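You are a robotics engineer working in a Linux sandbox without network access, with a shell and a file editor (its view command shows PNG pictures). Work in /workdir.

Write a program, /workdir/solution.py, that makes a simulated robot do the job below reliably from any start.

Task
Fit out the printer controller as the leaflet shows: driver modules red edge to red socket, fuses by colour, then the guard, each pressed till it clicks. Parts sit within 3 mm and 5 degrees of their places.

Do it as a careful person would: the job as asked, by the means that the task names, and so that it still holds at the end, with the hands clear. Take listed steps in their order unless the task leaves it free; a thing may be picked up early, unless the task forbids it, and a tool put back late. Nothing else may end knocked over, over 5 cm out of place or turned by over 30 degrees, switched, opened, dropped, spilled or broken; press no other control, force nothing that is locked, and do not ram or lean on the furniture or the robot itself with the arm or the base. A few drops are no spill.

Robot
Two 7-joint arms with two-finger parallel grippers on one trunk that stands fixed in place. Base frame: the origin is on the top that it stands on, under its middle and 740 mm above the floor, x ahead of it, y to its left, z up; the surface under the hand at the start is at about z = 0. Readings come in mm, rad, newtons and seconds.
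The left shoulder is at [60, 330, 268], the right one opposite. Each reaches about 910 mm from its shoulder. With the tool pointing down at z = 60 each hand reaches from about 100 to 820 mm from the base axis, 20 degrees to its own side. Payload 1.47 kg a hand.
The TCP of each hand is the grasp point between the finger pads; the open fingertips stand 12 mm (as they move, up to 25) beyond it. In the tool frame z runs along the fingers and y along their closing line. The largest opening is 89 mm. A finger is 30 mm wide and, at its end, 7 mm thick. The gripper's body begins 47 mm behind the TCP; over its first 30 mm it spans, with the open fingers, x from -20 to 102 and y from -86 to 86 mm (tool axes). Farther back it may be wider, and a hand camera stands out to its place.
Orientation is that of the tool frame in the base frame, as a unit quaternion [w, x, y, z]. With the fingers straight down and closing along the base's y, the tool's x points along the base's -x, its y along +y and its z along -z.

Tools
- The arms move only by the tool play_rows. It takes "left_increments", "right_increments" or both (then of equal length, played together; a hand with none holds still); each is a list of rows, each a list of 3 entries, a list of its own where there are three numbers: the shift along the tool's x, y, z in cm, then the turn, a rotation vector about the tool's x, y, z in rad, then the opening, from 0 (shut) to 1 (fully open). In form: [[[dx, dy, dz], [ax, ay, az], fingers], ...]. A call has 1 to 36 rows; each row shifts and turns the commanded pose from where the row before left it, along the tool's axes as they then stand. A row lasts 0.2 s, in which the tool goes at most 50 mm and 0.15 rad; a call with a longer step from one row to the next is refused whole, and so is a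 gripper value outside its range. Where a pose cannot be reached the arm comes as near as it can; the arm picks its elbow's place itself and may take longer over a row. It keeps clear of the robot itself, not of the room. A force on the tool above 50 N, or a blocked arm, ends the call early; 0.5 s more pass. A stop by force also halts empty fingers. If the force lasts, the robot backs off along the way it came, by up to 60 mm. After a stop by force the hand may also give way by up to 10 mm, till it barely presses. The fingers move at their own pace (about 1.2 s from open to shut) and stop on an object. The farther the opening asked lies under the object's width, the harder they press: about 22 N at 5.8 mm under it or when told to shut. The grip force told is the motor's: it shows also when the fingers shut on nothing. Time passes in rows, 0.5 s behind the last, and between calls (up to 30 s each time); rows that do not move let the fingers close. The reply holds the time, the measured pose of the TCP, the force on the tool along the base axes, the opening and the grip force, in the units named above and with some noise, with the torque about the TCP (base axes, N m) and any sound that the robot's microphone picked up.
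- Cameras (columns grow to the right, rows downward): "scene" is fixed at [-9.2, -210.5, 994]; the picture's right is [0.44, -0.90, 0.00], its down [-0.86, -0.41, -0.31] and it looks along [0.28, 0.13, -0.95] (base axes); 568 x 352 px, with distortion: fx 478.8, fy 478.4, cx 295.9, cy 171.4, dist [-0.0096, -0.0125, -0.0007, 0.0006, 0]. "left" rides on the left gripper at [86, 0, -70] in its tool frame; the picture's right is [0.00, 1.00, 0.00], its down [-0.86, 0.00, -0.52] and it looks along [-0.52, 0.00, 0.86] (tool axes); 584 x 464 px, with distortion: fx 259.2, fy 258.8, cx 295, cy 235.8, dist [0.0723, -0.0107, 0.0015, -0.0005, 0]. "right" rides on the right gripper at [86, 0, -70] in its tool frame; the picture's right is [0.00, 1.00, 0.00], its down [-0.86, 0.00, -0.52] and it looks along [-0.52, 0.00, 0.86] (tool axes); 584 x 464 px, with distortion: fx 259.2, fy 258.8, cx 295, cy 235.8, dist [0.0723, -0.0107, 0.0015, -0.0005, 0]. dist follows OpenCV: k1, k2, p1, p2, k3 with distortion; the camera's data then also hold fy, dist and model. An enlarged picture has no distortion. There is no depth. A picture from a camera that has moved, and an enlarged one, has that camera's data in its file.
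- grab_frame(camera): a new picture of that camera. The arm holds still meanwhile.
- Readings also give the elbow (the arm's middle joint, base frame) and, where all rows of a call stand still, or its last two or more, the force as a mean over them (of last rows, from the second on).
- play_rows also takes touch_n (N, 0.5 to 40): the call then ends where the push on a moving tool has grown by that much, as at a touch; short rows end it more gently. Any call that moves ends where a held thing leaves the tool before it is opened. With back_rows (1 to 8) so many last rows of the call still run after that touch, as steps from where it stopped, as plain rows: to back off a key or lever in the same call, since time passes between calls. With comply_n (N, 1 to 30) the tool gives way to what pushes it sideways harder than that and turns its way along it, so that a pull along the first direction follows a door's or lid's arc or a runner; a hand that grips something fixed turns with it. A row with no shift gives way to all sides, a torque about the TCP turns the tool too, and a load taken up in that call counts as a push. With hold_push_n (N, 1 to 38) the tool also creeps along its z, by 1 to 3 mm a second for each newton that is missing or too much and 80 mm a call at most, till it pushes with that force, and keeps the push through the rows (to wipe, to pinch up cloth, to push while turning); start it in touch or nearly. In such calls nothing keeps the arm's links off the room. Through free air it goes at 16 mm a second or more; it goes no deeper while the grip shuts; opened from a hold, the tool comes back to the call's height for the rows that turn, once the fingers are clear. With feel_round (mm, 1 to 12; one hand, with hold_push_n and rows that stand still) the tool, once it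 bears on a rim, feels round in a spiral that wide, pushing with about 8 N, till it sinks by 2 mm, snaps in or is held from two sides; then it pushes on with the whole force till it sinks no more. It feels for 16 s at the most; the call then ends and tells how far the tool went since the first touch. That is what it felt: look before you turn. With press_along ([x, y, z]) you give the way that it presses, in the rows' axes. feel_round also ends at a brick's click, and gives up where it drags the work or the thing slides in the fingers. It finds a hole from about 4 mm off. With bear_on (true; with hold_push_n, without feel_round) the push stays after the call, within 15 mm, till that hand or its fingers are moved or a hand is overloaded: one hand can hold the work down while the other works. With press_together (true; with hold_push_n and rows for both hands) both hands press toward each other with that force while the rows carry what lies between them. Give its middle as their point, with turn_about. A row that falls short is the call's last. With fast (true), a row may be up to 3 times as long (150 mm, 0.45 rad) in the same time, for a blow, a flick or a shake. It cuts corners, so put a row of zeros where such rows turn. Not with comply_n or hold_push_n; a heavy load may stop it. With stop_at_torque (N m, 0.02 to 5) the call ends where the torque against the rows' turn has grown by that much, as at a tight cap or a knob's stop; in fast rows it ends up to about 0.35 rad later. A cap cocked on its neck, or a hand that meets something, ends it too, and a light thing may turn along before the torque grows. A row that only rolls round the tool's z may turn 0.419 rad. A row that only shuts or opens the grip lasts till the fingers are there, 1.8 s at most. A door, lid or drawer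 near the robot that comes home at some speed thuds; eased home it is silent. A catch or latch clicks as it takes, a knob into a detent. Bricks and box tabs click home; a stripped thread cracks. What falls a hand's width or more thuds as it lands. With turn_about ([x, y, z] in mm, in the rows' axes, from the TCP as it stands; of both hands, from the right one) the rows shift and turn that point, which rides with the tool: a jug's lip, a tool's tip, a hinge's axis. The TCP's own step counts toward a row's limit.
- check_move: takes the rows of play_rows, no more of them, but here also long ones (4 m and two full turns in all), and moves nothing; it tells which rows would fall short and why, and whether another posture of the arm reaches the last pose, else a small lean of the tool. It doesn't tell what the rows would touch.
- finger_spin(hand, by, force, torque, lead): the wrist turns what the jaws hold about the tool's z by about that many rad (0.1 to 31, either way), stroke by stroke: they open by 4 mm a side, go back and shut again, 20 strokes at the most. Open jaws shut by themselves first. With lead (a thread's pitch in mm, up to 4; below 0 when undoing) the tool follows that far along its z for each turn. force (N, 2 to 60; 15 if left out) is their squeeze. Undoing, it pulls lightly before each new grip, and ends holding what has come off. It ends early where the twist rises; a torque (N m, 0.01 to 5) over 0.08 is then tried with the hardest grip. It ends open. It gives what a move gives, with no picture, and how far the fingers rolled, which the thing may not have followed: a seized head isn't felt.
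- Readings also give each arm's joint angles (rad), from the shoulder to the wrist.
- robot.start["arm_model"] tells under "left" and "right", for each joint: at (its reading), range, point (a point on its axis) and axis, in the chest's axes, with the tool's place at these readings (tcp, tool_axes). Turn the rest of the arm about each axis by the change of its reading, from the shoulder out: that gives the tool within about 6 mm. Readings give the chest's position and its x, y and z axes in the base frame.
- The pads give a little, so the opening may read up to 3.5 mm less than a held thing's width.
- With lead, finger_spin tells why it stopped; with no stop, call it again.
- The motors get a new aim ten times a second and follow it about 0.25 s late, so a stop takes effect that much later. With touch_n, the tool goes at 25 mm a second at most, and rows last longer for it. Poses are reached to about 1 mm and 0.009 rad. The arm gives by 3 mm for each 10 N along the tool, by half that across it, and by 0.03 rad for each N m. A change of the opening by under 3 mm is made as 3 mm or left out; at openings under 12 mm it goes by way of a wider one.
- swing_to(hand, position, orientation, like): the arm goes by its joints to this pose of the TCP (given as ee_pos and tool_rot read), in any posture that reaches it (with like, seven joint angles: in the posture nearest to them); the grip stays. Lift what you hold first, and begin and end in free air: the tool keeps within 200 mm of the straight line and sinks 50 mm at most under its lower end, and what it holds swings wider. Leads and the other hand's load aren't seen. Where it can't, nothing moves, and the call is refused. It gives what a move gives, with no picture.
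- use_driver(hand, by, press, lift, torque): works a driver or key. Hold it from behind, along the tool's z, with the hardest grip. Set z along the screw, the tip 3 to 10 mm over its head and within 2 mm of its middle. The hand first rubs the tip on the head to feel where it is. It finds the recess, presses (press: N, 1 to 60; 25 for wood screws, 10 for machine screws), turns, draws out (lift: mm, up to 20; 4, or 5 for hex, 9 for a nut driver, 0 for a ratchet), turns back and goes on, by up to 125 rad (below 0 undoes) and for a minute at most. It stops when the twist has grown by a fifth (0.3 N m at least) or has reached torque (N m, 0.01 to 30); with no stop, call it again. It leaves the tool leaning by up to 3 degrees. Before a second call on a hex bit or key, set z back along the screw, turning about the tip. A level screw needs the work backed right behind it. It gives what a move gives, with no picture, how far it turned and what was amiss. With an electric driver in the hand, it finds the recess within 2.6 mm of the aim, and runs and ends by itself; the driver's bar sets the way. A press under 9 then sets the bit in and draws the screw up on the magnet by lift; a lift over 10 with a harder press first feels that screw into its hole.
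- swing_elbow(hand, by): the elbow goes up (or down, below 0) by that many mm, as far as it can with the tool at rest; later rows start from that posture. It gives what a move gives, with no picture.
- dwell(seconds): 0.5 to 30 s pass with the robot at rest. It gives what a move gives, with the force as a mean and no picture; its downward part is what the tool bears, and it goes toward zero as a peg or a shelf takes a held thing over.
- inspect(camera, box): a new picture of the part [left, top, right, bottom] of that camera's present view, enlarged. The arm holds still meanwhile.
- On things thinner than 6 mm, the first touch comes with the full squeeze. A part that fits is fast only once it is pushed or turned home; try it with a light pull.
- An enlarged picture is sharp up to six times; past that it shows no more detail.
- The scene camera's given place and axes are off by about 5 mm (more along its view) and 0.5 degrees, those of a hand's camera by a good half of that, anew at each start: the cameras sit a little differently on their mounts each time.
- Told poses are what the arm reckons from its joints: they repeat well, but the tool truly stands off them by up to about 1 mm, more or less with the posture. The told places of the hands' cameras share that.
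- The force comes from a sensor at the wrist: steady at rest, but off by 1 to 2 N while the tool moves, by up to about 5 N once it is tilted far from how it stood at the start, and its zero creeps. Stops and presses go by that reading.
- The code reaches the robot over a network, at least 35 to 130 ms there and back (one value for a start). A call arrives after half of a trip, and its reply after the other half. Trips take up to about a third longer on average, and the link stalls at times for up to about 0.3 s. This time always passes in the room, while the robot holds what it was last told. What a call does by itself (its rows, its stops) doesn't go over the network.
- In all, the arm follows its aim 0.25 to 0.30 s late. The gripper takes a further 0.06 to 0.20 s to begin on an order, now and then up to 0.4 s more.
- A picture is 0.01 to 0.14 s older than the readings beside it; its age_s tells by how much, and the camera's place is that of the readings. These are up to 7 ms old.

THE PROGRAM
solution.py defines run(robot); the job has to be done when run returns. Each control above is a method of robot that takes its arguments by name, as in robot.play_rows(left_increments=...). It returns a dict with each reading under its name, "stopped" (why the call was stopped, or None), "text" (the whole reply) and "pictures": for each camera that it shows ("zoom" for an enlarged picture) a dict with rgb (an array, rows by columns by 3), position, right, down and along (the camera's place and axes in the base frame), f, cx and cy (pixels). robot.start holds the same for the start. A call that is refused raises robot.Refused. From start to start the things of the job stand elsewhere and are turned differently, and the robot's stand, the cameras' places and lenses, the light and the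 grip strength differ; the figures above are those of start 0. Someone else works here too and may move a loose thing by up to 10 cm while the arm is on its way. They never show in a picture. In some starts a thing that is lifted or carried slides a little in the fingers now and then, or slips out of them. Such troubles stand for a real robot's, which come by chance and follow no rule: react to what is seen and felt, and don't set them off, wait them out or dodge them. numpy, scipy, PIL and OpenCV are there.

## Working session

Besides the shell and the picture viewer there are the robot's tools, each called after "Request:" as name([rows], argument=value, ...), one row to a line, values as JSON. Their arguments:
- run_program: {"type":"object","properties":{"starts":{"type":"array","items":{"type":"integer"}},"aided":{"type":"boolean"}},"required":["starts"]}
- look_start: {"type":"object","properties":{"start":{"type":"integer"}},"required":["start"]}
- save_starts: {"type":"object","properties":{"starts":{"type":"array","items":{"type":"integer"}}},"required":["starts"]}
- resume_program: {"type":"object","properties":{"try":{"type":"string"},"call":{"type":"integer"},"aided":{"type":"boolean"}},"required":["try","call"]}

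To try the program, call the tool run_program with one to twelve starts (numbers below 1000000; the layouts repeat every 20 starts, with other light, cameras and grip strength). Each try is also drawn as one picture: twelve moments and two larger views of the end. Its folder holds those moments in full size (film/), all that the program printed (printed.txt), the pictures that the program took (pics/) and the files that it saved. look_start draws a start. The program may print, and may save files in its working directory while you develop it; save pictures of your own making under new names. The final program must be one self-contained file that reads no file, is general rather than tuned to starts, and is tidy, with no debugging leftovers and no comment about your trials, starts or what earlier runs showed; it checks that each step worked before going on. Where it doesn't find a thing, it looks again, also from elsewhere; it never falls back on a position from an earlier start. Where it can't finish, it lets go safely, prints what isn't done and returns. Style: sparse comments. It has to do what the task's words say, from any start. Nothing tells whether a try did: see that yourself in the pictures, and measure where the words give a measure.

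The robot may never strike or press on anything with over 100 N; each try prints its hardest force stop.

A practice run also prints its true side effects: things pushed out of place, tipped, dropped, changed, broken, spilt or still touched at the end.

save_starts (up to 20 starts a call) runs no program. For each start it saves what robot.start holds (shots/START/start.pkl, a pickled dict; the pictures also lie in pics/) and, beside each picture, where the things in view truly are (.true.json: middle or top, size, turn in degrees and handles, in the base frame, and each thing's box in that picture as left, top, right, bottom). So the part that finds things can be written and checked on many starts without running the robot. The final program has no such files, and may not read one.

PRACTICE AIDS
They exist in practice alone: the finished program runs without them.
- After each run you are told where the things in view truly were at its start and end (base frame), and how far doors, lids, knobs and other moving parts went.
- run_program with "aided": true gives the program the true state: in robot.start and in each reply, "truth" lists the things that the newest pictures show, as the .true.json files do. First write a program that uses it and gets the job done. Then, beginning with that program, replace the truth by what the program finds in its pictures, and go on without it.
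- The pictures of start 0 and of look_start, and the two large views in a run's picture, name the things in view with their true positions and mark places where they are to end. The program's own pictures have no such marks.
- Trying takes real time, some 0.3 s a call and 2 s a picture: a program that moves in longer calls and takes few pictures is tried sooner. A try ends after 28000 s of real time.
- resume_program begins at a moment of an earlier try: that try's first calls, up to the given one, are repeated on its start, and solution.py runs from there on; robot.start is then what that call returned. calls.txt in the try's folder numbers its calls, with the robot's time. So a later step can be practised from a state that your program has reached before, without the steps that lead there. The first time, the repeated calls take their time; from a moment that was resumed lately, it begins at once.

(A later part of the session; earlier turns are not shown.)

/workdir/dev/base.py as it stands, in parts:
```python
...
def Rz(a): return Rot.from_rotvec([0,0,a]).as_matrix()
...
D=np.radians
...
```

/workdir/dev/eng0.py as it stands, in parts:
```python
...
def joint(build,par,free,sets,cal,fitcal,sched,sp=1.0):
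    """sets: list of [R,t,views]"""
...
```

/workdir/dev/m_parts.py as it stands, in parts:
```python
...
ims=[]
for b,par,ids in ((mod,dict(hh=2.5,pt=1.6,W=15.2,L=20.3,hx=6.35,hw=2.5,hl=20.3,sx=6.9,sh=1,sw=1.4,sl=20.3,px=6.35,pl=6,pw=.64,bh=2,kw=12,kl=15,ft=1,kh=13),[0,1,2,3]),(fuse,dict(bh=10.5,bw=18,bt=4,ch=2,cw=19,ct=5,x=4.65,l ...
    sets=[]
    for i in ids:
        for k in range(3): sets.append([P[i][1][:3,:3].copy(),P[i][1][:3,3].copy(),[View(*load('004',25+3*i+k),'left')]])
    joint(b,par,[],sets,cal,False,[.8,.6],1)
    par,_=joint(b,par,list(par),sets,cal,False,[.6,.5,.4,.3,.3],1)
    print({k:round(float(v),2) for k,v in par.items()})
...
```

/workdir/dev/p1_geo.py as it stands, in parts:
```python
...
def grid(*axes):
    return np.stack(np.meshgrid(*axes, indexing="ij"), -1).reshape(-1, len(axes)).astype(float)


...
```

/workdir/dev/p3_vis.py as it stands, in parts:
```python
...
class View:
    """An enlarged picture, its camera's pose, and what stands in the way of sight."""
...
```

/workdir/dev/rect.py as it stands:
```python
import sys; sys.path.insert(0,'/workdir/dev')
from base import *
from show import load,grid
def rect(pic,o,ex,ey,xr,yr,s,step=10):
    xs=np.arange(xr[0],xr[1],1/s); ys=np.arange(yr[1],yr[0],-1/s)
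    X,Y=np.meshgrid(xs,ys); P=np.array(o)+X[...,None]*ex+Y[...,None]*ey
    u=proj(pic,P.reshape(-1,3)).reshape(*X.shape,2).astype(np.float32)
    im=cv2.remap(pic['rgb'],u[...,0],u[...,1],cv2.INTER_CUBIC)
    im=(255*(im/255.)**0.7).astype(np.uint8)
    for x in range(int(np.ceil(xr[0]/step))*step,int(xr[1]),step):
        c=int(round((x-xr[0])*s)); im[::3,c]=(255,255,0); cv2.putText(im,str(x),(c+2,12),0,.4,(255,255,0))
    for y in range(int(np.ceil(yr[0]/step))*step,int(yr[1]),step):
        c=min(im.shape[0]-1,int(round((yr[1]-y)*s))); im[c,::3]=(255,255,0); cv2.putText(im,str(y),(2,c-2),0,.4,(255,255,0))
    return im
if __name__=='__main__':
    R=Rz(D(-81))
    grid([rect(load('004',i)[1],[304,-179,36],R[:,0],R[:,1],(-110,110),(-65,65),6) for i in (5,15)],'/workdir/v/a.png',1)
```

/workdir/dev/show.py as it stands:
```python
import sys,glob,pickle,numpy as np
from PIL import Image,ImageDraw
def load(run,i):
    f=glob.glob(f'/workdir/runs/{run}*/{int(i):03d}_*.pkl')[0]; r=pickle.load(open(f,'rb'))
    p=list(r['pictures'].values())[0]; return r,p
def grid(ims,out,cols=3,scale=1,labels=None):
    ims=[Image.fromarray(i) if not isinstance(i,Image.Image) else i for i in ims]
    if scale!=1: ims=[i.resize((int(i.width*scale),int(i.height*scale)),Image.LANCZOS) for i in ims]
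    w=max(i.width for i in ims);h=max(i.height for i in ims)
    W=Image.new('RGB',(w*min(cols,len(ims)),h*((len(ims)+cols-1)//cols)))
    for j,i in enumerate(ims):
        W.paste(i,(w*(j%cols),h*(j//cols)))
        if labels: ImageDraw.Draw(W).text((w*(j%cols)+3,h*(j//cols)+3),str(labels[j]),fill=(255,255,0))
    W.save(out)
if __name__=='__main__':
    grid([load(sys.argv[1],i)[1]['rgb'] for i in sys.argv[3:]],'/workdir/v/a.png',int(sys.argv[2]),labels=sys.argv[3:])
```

View /workdir/v/a.png

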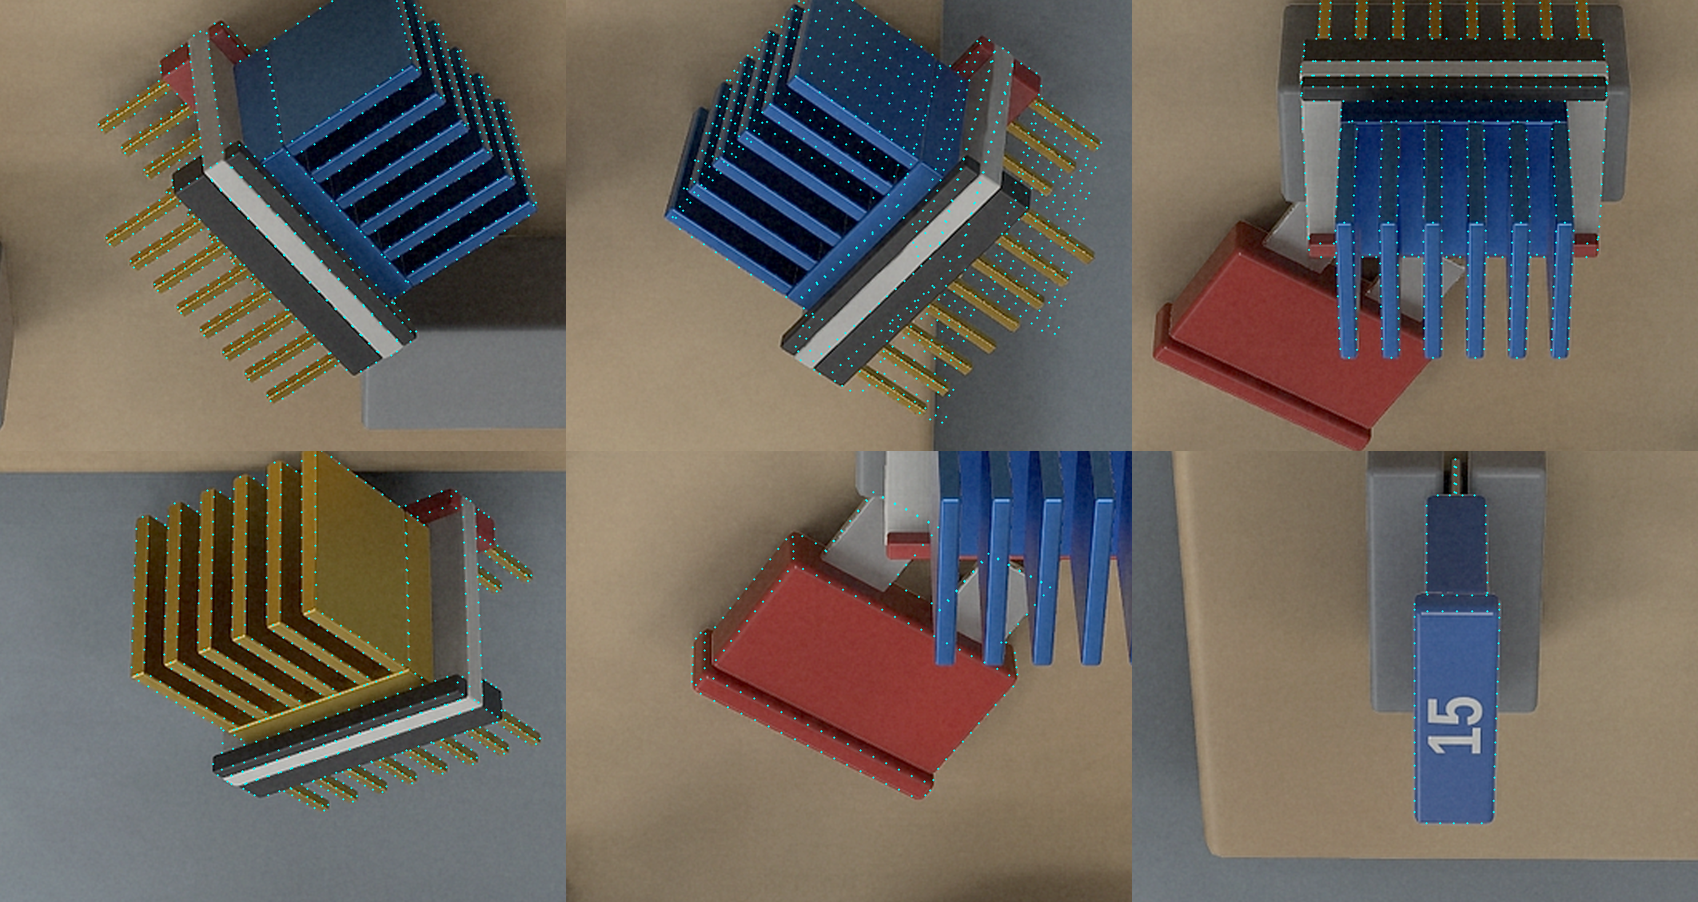

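```bash
cd /workdir/dev; python3 - <<'EOF'
s=open('m_parts.py').read()
s=s.replace("[0,1,2,3]","[0,2,3]").replace("""        for k in range(3): sets.append([P[i][1][:3,:3].copy(),P[i][1][:3,3].copy(),[View(*load('004',25+3*i+k),'left')]])""","""        sets.append([P[i][1][:3,:3].copy(),P[i][1][:3,3].copy(),[View(*load('004',25+3*i+k),'left') for k in range(3)]])""")
s=s.replace("joint(b,par,list(par),sets,cal,False,[.6,.5,.4,.3,.3],1)","joint(b,par,list(par),sets,cal,True,[.6,.5,.4,.3,.3],1)").replace("bw=18,","bw=18.6,").replace("ct=5,","ct=5.3,").replace("bh=2,kw","bh=2.9,kw")
open('m_parts.py','w').write(s)
EOF
python3 m_parts.py
python3 - <<'EOF'
from rect import *
par,cal,_=pickle.load(open('ctl2.pkl','rb'))
def fix(p):
    R=np.stack([p['right'],p['down'],p['along']],1); p=dict(p); p['position']=p['position']+R@cal[:3]; R=R@Rot.from_rotvec(cal[3:]).as_matrix(); p['right'],p['down'],p['along']=R.T; return p
R=Rz(D(-90))
a=rect(fix(load('004',44)[1]),[288,16,19],R[:,0],R[:,1],(-80,80),(-90,90),4)
b=rect(fix(load('004',43)[1]),[288,16,19],R[:,0],R[:,1],(-80,80),(-90,90),4)
grid([a,b],'/workdir/v/a.png',2)
EOF
```

```text
0.8 5911 med 0.089 cal [0.16 1.73 2.92] [-0.102 -0.389  0.589]
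0.6 5912 med 0.091 cal [0.16 1.73 2.92] [-0.102 -0.389  0.589]
0.6 5932 med 0.061 cal [2.9  1.51 2.95] [-0.255 -1.369  2.334]
0.5 5936 med 0.053 cal [6.27 1.36 2.87] [-0.375 -2.535  4.149]
0.4 5929 med 0.049 cal [8.21 1.45 2.94] [-0.404 -3.208  5.215]
0.3 5920 med 0.045 cal [8.48 1.36 2.86] [-0.449 -3.298  5.403]
0.3 5912 med 0.043 cal [8.55 1.31 2.85] [-0.463 -3.323  5.461]
{'hh': 2.53, 'pt': 1.59, 'W': 15.35, 'L': 20.37, 'hx': 6.56, 'hw': 2.17, 'hl': 20.18, 'sx': 7.03, 'sh': 1.19, 'sw': 1.27, 'sl': 20.21, 'px': 6.36, 'pl': 5.93, 'pw': 0.72, 'bh': 2.93, 'kw': 11.94, 'kl': 15.0, 'ft': 1.15, 'kh': 12.9}
[267.72  28.99  17.42] [ 0.993  0.014 -0.117]
[302.79 -13.78  23.04] [-0.005 -0.02   1.   ]
[230.5   92.05  12.29] [0.938 0.221 0.269]
0.8 858 med 0.097 cal [0.16 1.73 2.92] [-0.102 -0.389  0.589]
0.6 854 med 0.087 cal [0.16 1.73 2.92] [-0.102 -0.389  0.589]
0.6 867 med 0.049 cal [-1.82  1.57 12.03] [-0.332  0.299 -0.46 ]
0.5 836 med 0.041 cal [-2.69  1.22 17.22] [-0.467  0.664 -1.109]
0.4 821 med 0.037 cal [-3.51  0.99 31.43] [-0.514  1.131 -2.036]
0.3 722 med 0.025 cal [-3.08  0.88 42.09] [-0.515  1.084 -2.349]
0.3 672 med 0.022 cal [-2.78  0.78 50.78] [-0.517  1.063 -2.613]
{'bh': 7.53, 'bw': 13.27, 'bt': 2.79, 'ch': 1.38, 'cw': 13.72, 'ct': 3.81, 'x': 3.29, 'l': 4.6, 'w': 3.71, 't': 0.08}
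[314.65  11.26  12.63] [ 0.003 -0.998  0.056]
[342.91  45.72  24.46] [ 0.003 -0.003  1.   ]
```

View /workdir/v/a.png

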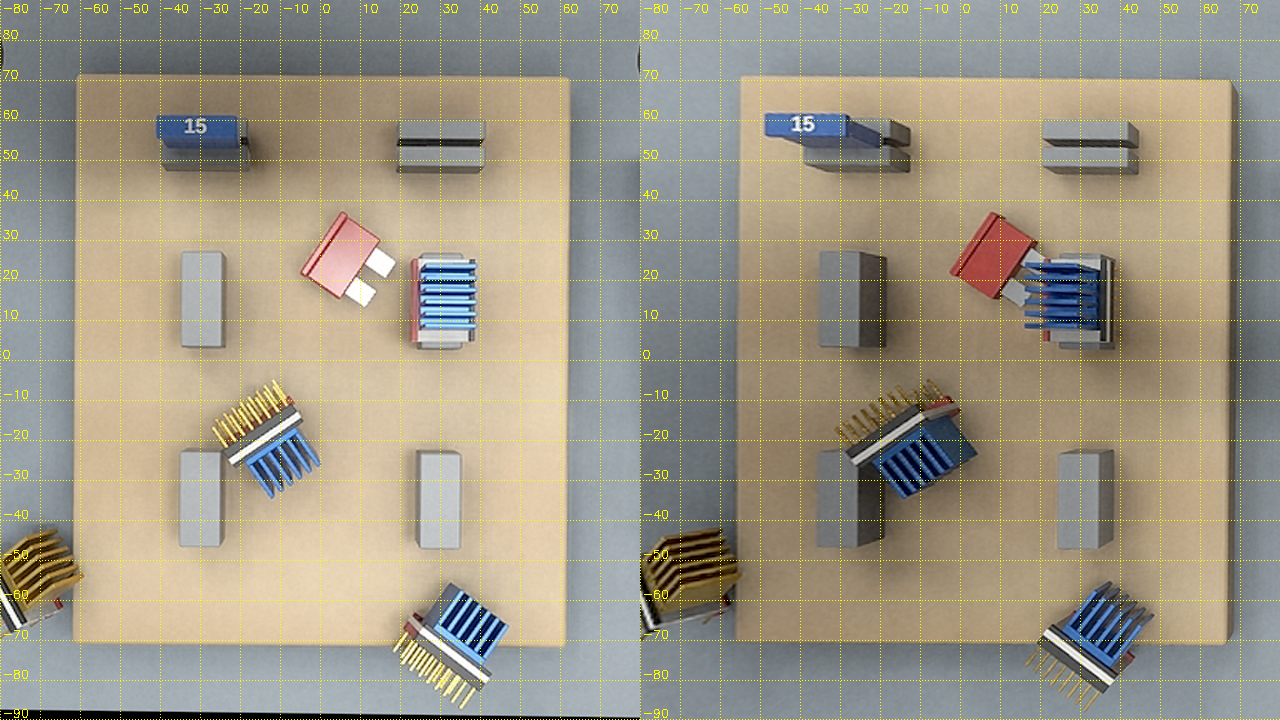

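```bash
cd /workdir; ls; ls dev runs; cat dev/p1_geo.py
```

```text
dev
pics
runs
shots
solution.py
start0
v
dev:
base.py
ctl.pkl
ctl2.pkl
eng0.py
m_ctl.py
m_ctl2.py
m_parts.py
mont.py
p1_geo.py
p2_models.py
p3_vis.py
parts0.pkl
rect.py
show.py
t_common.py
t_dims.py

runs:
002_start0
003_start0
004_start0
005_start21
005_start22
005_start23
005_start24
005_start25
005_start26
005_start27
005_start28
005_start29
005_start30
006_start30
006_start31
006_start32
006_start33
006_start34
006_start35
006_start36
006_start37
006_start38
006_start39
"""Fits out the printer controller: four driver modules, two fuses, then the guard.

Lengths are in mm. Poses are 4x4 matrices. Things are modelled as sets of boxes; they are found
by colour, measured by fitting the models' edges to enlarged pictures, and turned upright by
setting them down and gripping them anew.
"""
import itertools

import cv2
import numpy as np
from scipy.optimize import least_squares
from scipy.spatial.transform import Rotation

X, Y, Z = EYE = np.eye(3)
rad, norm, inv = np.radians, np.linalg.norm, np.linalg.inv
rng = np.random.default_rng(0)


# ---------------------------------------------------------------- geometry

def turn(vector):
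    return Rotation.from_rotvec(vector).as_matrix()


def turn_vector(R):
    return Rotation.from_matrix(R).as_rotvec()


def unit(v):
    return v / (norm(v, axis=-1, keepdims=True) + 1e-12)


def angle(a, b):
    return np.degrees(np.arccos(np.clip(np.sum(unit(a) * unit(b), -1), -1, 1)))


def pose(R=EYE, t=(0, 0, 0)):
    R, t = np.asarray(R, float), np.asarray(t, float)
    T = np.zeros(np.broadcast_shapes(R.shape[:-2], t.shape[:-1]) + (4, 4))
    T[..., :3, :3], T[..., :3, 3], T[..., 3, 3] = R, t, 1
    return T


def shift(t):
    return pose(EYE, t)


def apply(T, points):
    return np.asarray(points, float) @ T[:3, :3].T + T[:3, 3]


def nudge(T, step, about):
    """T shifted by step[:3] and turned by step[3:] round its own point `about`."""
    R = turn(step[..., 3:]) @ T[..., :3, :3]
    return pose(R, T[..., :3, 3] + (T[..., :3, :3] - R) @ about + step[..., :3])


def apart(A, B, about=(0, 0, 0)):
    return (norm(apply(A, about) - apply(B, about)),
            np.degrees(norm(turn_vector(A[:3, :3].T @ B[:3, :3]))))


def align(a, b):
    """The least turn that takes direction a to b."""
    return turn(unit(np.cross(a, b)) * rad(angle(a, b)))


def sphere(n):
    k = np.arange(n) + 0.5
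    z, a = 1 - 2 * k / n, k * np.pi * (3 - 5 ** 0.5)
    return np.stack([np.sqrt(1 - z * z) * np.cos(a), np.sqrt(1 - z * z) * np.sin(a), z], 1)


def grid(*axes):
    return np.stack(np.meshgrid(*axes, indexing="ij"), -1).reshape(-1, len(axes)).astype(float)


def ray_hits(origins, ways, boxes):
    """How far each ray runs to each box (centre, half size); inf where it misses."""
    near, far = -np.inf, np.inf
    for k in range(3):
        rate = 1 / np.where(np.abs(ways[:, k]) < 1e-9, 1e-9, ways[:, k])[:, None]
        middle = (boxes[:, k] - origins[:, k, None]) * rate
        reach = boxes[:, 3 + k] * np.abs(rate)
        near, far = np.maximum(near, middle - reach), np.minimum(far, middle + reach)
    return np.where((near <= far) & (far > 0), near, np.inf)
```

```bash
cd /workdir; cat dev/p2_models.py; cat dev/p3_vis.py
```

```text
# ---------------------------------------------------------------- models

PAINTS = ["blue", "gold", "red", "black", "grey", "pins", "green", "orange", "wood", "paper",
          "not green", "not wood", "not paper"]
DIRECTIONS = sphere(500)


class Model:
    """Boxes, with sample points along their edges and painted points on their faces."""

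    def __init__(self, name, spacing, centre=(0, 0, 0)):
        self.name, self.spacing, self.centre = name, spacing, np.array(centre, float)
        self.boxes, self.edges = np.zeros((0, 6)), np.zeros((0, 13))
        self.painted, self.marks, self.faces = np.zeros((0, 7)), np.zeros((0, 4)), None

    def line(self, middle, along, half, n1, n2, rounding=0.0):
        n = max(1, round(2 * half / self.spacing))
        half = max(half - 0.3 - rounding, 0.01)
        rows = [[*(middle + along * half * ((2 * k + 1) / n - 1)), *along, *n1, *n2, rounding]
                for k in range(n)]
        self.edges = np.vstack([self.edges, rows])

    def box(self, centre, size, paint=None, rounding=0.0, edges="all"):
        centre, half = np.array(centre, float), np.array(size) / 2
        self.boxes = np.vstack([self.boxes, [*centre, *half]])
        if paint:
            self.paint(centre, size, paint)
        for a, i, j in itertools.product(range(3), (-1, 1), (-1, 1)):
            n1, n2 = EYE[a - 1] * i, EYE[a - 2] * j
            if edges == "all" or edges == "upper" and min(n1[2], n2[2]) >= 0 or edges == "upright" and a == 2:
                self.line(centre + (n1 + n2) * half, EYE[a], half[a], n1, n2, rounding)

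    def paint(self, centre, size, paint):
        self.painted = np.vstack([self.painted, [*centre, *np.array(size) / 2, PAINTS.index(paint)]])

    def outline(self, centre, width, length):
        for side in (-1, 1):
            self.line(np.array(centre) + Y * side * length / 2, X, width / 2, Z, Z)
            self.line(np.array(centre) + X * side * width / 2, Y, length / 2, Z, Z)

    def mark(self, points, paint):
        points = np.atleast_2d(points)
        self.marks = np.vstack([self.marks, np.c_[points, np.full(len(points), PAINTS.index(paint))]])

    def seen_from(self, ways):
        """For each viewing direction the painted points in sight: x, y, z, paint (-1 pads)."""
        if len(self.marks):
            return np.broadcast_to(self.marks, (len(ways),) + self.marks.shape)
        if self.faces is None:
            reach = (norm(np.abs(self.painted[:, :3] - self.centre) + self.painted[:, 3:6], axis=1)).max()
            sheet = grid(*[np.linspace(-reach, reach, 34)] * 2, [-60])
            seen = []
            for way in DIRECTIONS:
                origins = self.centre + sheet @ align(Z, way).T
                runs = ray_hits(origins, np.tile(way, (len(sheet), 1)), self.painted)
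                hit = np.isfinite(runs.min(1))
                seen.append(np.c_[origins[hit] + runs.min(1)[hit, None] * way,
                                  self.painted[runs.argmin(1)[hit], 6]])
            self.faces = np.full((len(seen), max(map(len, seen)), 4), -1, np.float32)
            for face, points in zip(self.faces, seen):
                face[:len(points)] = points
        return self.faces[(ways @ DIRECTIONS.T).argmax(1)]

    def contour(self, eye):
        """The edge points that are in sight from `eye`, and their directions."""
        at, along, n1, n2 = (self.edges[:, k:k + 3] for k in (0, 3, 6, 9))
        ray = unit(eye - at)
        f1, f2 = (ray * n1).sum(1), (ray * n2).sum(1)
        out = unit(np.cross(along, ray))
        out *= np.sign((out * (n1 + n2)).sum(1))[:, None]
        out = np.where(((f1 > 0) & (f2 > 0))[:, None], unit(n1 + n2), out)
        ok = np.maximum(f1, f2) > 0.1
        ok[ok] = np.isinf(ray_hits((at + 0.06 * (n1 + n2))[ok], ray[ok], self.boxes)).all(1)
        return (at + self.edges[:, 12:] * (out - n1 - n2))[ok], along[ok]


def make_module(colour):
    """Origin between the headers' undersides; the red edge lies at -x."""
    m = Model(colour + " module", 1.2, (0, 0, 10.6))
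    m.box((0, 0, 3.3), (15.2, 20.3, 1.6), "grey", 0.1)
    for side, paint in ((-1, "red"), (1, "black")):
        m.box((6.35 * side, 0, 1.25), (2.5, 20.3, 2.5), paint, 0.1)
        m.box((6.9 * side, 0, 4.6), (1.4, 20.3, 1.0), paint, 0.1)
        m.paint((6.35 * side, 0, -3), (0.64, 18.4, 6), "pins")
        for k in range(8):
            m.box((6.35 * side, 2.54 * (k - 3.5), -3), (0.64, 0.64, 6), edges="upright")
    m.box((0, 0, 5.1), (12, 15, 2), rounding=0.1)
    for k in range(6):
        m.box((0, 2.8 * (k - 2.5), 11.6), (12, 1, 11), rounding=0.1)
    m.paint((0, 0, 10.6), (12, 15, 13), colour)
    return m


def make_fuse(colour):
    """Origin under the body, between the blades."""
    m = Model(colour + " fuse", 0.8, (0, 0, 6.3))
    m.box((0, 0, 5.25), (18, 4, 10.5), colour, 0.4)
    m.box((0, 0, 11.5), (19, 5, 2), colour, 0.4)
    for side in (-1, 1):
        m.box((4.65 * side, 0, -3.25), (5.2, 0.65, 6.5), "grey", 0.1)
    return m


# ---------------------------------------------------------------- vision

def ramp(value, low, high):
    return np.clip((value - low) / (high - low), 0, 1)


def colours(rgb):
    """How much each pixel looks like each colour, from 0 to 1."""
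    r, g, b = cv2.split(cv2.GaussianBlur(rgb, (0, 0), 1.0))

    def over(p, q):
        return (p - q) / (p + q + 10)

    warm, yellow = over(r, g), over(g, b)
    low, high = np.minimum(np.minimum(r, g), b), np.maximum(np.maximum(r, g), b)
    return {"blue": ramp(over(b, r), 0.17, 0.3) * ramp(over(b, g), 0.06, 0.15),
            "gold": ramp(yellow, 0.3, 0.42) * ramp(warm, 0.33, 0.25) * ramp(warm, -0.05, 0.02),
            "red": ramp(warm, 0.2, 0.32) * ramp(yellow - 0.15 * warm, 0.16, 0.06),
            "green": ramp(over(g, np.maximum(r, b)), 0.06, 0.16),
            "orange": ramp(warm, 0.22, 0.3) * ramp(yellow, 0.1, 0.2),
            "wood": ramp(over(r, b), 0.1, 0.18) * ramp(yellow, 0.42, 0.34) * ramp(warm, 0.28, 0.22),
            "plain": ramp(over(high, low), 0.25, 0.15),
            "paper": ramp(over(r, b), -0.05, -0.01) * ramp(over(high, low), 0.18, 0.12) * ramp(low, 45, 65),
            "light": high / np.median(high)}


class View:
    """An enlarged picture, its camera's pose, and what stands in the way of sight."""

    def __init__(self, picture, correction=np.eye(4), gains=1.0, screens=()):
        u, _, v = np.linalg.svd(np.stack([picture[k] for k in ("right", "down", "along")], 1))
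        self.told = pose(u @ v, picture["position"])
        self.pose = self.told @ correction
        self.f, self.middle = picture["f"], np.array([picture["cx"], picture["cy"]])
        self.rgb = (picture["rgb"] * gains).astype(np.float32)
        self.size = np.array(self.rgb.shape[1::-1])
        self.soft = cv2.GaussianBlur(np.sqrt(self.rgb / 255), (0, 0), 0.8)
        self.colour = colours(self.rgb)
        self.screens, self.maps, self.depth = list(screens), None, None

    @property
    def eye(self):
        return self.pose[:3, 3]

    def project(self, points):
        q = (points - self.eye) @ self.pose[:3, :3]
        return q[..., :2] / np.maximum(q[..., 2:], 1) * self.f + self.middle

    def ray(self, pixels):
        flat = (np.asarray(pixels, float) - self.middle) / self.f
        return unit(np.concatenate([flat, np.ones_like(flat[..., :1])], -1) @ self.pose[:3, :3].T)

    def on_level(self, pixels, z):
        ray = self.ray(pixels)
        return self.eye + ray * (z - self.eye[2]) / np.minimum(ray[..., 2:], -0.05)

    def inside(self, pixels, margin=0):
        return ((pixels >= margin) & (pixels <= self.size - 1 - margin)).all(-1)

    def clear(self, points):
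        ok = np.ones(len(points), bool)
        for T, boxes in self.screens:
            back = inv(T)
            origins = apply(back, points)
            runs = ray_hits(origins, unit(apply(back, self.eye) - origins), boxes)
            ok &= (runs > norm(points - self.eye, axis=1)[:, None]).all(1)
        return ok

    def paint_maps(self, depth):
        """Per paint, the evidence of each pixel; none where something nearer than `depth` hides it."""
        if self.maps is None:
            c, scale, self.depth = self.colour, self.f / depth, depth
            dark = ramp(c["light"], 0.75, 0.5)
            maps = {k: 2 * c[k] - 1 for k in ("blue", "gold", "red", "green", "orange", "wood", "paper")}
            maps.update({"not " + k: -c[k] for k in ("green", "wood", "paper")})
            maps["black"] = c["plain"] * (0.3 + 1.2 * dark) - 0.8
            maps["grey"] = c["plain"] * (1.1 - 0.3 * dark) - 0.8
            maps["pins"] = np.minimum(1, 3.5 * cv2.GaussianBlur(c["gold"], (0, 0), 0.8 * scale)) - 0.5
            pixels = grid(np.arange(2, self.size[1], 4), np.arange(2, self.size[0], 4))[:, ::-1]
            free = self.clear(self.eye + self.ray(pixels) * depth).reshape(-1, len(range(2, self.size[0], 4)))
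            free = cv2.resize(free.astype(np.float32), tuple(self.size))
            stack = [cv2.GaussianBlur(maps[k], (0, 0), max(0.7, 0.3 * scale)) * free for k in PAINTS]
            self.maps = np.pad(np.stack(stack), ((0, 1), (1, 1), (1, 1)))
        return self.maps

    def blobs(self, colour, level, least, most):
        """The middles (on that level) of the patches of a colour with an area in that range."""
        mask = cv2.morphologyEx((self.colour[colour] > 0.5).astype(np.uint8), cv2.MORPH_OPEN, np.ones((2, 2)))
        _, _, stats, middles = cv2.connectedComponentsWithStats(mask)
        found = []
        for k in 1 + np.argsort(-stats[1:, cv2.CC_STAT_AREA]):
            at = self.on_level(middles[k], level)
            if least <= stats[k, cv2.CC_STAT_AREA] * (norm(at - self.eye) / self.f) ** 2 <= most:
                found.append(at)
        return found


def paint_score(model, poses, views):
    total = np.zeros(len(poses))
    for view in views:
        local = (inv(view.pose) @ poses).astype(np.float32)
        centres = local[:, :3, :3] @ model.centre + local[:, :3, 3]
        maps = view.paint_maps(np.median(norm(centres, axis=1)))
        area = np.ones(len(poses)) if len(model.marks) else (view.depth / norm(centres, axis=1)) ** 2
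        ways = np.einsum("nji,nj->ni", local[:, :3, :3], unit(centres))
        for k in range(0, len(poses), 500):
            part, seen = local[k:k + 500], model.seen_from(ways[k:k + 500])
            q = seen[..., :3] @ part[:, :3, :3].transpose(0, 2, 1) + part[:, None, :3, 3]
            at = np.clip(q[..., :2] / np.maximum(q[..., 2:], 1) * view.f + view.middle + 1.5, 0, view.size + 1)
            at = at.astype(int)
            total[k:k + 500] += area[k:k + 500] * maps[seen[..., 3].astype(int), at[..., 1], at[..., 0]].sum(1)
    return total


def climb(model, T, views, spread, rounds=7, count=120):
    """The pose near T whose paints agree best with the pictures. Rows of `spread` are search steps."""
    for k in range(rounds):
        steps = rng.normal(size=(count, len(spread))) @ spread * 0.72 ** k
        steps[0] = 0
        scores = paint_score(model, nudge(T, steps, model.centre), views)
        T = nudge(T, steps[np.argsort(-scores)[:count // 12]].mean(0), model.centre)
    return T, paint_score(model, T[None], views)[0]


def edge_matches(model, T, view, reach):
    """Model edge points, the picture's edges within `reach` mm of them, and how many were sought."""
    points, along = model.contour(apply(inv(T), view.eye))
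    world = apply(T, points)
    scale = view.f / norm(apply(T, model.centre) - view.eye)
    span = max(2, round(reach * scale))
    at = view.project(world)
    way = view.project(world + along @ T[:3, :3].T) - at
    ok = view.inside(at, span + 3) & (norm(way, axis=1) > 0.3 * scale) & view.clear(world)
    points, at, way = points[ok], at[ok], unit(way[ok])
    normal = way[:, ::-1] * (-1, 1)
    if not len(at):
        return points, at, normal, 0
    steps = np.arange(-span - 2, span + 3)
    profile = 0
    for slide in (-0.25 * scale, 0, 0.25 * scale):
        where = (at[:, None] + steps[:, None] * normal[:, None] + slide * way[:, None]).astype(np.float32)
        profile = profile + cv2.remap(view.soft, where, None, cv2.INTER_LINEAR) / 3
    slope = norm(profile[:, 2:] - profile[:, :-2], axis=2) / 2
    peak = (slope[:, 1:-1] >= slope[:, 2:]) & (slope[:, 1:-1] > slope[:, :-2])
    best = (np.minimum(slope[:, 1:-1], 0.05) * peak * np.exp(-1.5 * (steps[2:-2] / span) ** 2)).argmax(1)
    rows = np.arange(len(best))
    before, top, after = (slope[rows, best + k] for k in range(3))
    offset = steps[2:-2][best] + 0.5 * (before - after) / np.minimum(before - 2 * top + after, -1e-6)
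    ok = (top > 0.012) & peak[rows, best]
    return points[ok], (at + offset[:, None] * normal)[ok], normal[ok], len(at)


def fit_edges(model, T, views, reaches=(1.2, 0.8, 0.6, 0.4, 0.3), free=np.eye(6), firmness=1e-3):
    """T refined on the pictures' edges, and the share of the model's edges that they bear out."""
    start = T
    for reach in reaches:
        matches = [edge_matches(model, T, view, reach) for view in views]
        for _ in range(3):
            rows, misses, pixel = [], [], []
            for view, (points, at, normal, _) in zip(views, matches):
                world = apply(T, points)
                across = unit(np.cross(view.ray(at), view.ray(at + normal[:, ::-1] * (1, -1))))
                rows.append(np.c_[across, np.cross(world - apply(T, model.centre), across)] @ free.T)
                misses.append(((view.eye - world) * across).sum(1))
                pixel.append(norm(world - view.eye, axis=1) / view.f)
            rows, misses, pixel = map(np.concatenate, (rows, misses, pixel))
            weights = 1 / (1 + (3 * misses / reach) ** 2) ** 2
            drift = np.r_[apply(T, model.centre) - apply(start, model.centre),
                          turn_vector(T[:3, :3] @ start[:3, :3].T)]
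            prior = free * (firmness * np.array([1, 1, 1, 100, 100, 100]))
            step = np.linalg.solve((rows.T * weights) @ rows + prior @ free.T,
                                   (rows.T * weights) @ misses - prior @ drift)
            T = nudge(T, step @ free, model.centre)
    sought = sum(match[3] for match in matches)
    return T, (np.abs(misses) < 0.06 + 0.7 * pixel).sum() / max(sought, 60)


HALF_TURN = pose(turn(Z * np.pi))
ATTITUDES = np.array([turn(Z * a) @ align(up, Z) for up in sphere(150) for a in rad(np.arange(0, 360, 15))])


def search_steps(model, T, view, size):
    depth = unit(apply(T, model.centre) - view.eye)
    return np.vstack([np.diag([1.3, 1.3, 1.3, 0.12, 0.12, 0.12]), [*(5 * depth), 0, 0, 0]]) * size


def settle(model, T, views, size=1.0):
    """A part's pose near T: the pose, its share of edges and its paint score."""
    T = climb(model, T, views, search_steps(model, T, views[0], size))[0]
    T, share = fit_edges(model, T, views)
    both = np.stack([T, T @ HALF_TURN])
    scores = paint_score(model, both, views)
    return both[scores.argmax()], share, scores.max() / len(views)


def find_part(model, near, views):
    """As settle, for a part in any attitude whose coloured body is seen at `near`."""
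    poses = pose(ATTITUDES, near - ATTITUDES @ model.centre)
    chosen = []
    for k in np.argsort(-paint_score(model, poses, views))[:400]:
        if all(apart(poses[k], other)[1] > 28 for other in chosen):
            chosen.append(poses[k])
            if len(chosen) == 12:
                break
    rough = [climb(model, T, views, search_steps(model, T, views[0], 1.2), 5, 96) for T in chosen]
    rough.sort(key=lambda found: -found[1])
    return max((settle(model, T, views, 0.6) for T, _ in rough[:5]), key=merit)


def merit(found):
    return found[1] * max(found[2], 0) ** 0.5
```

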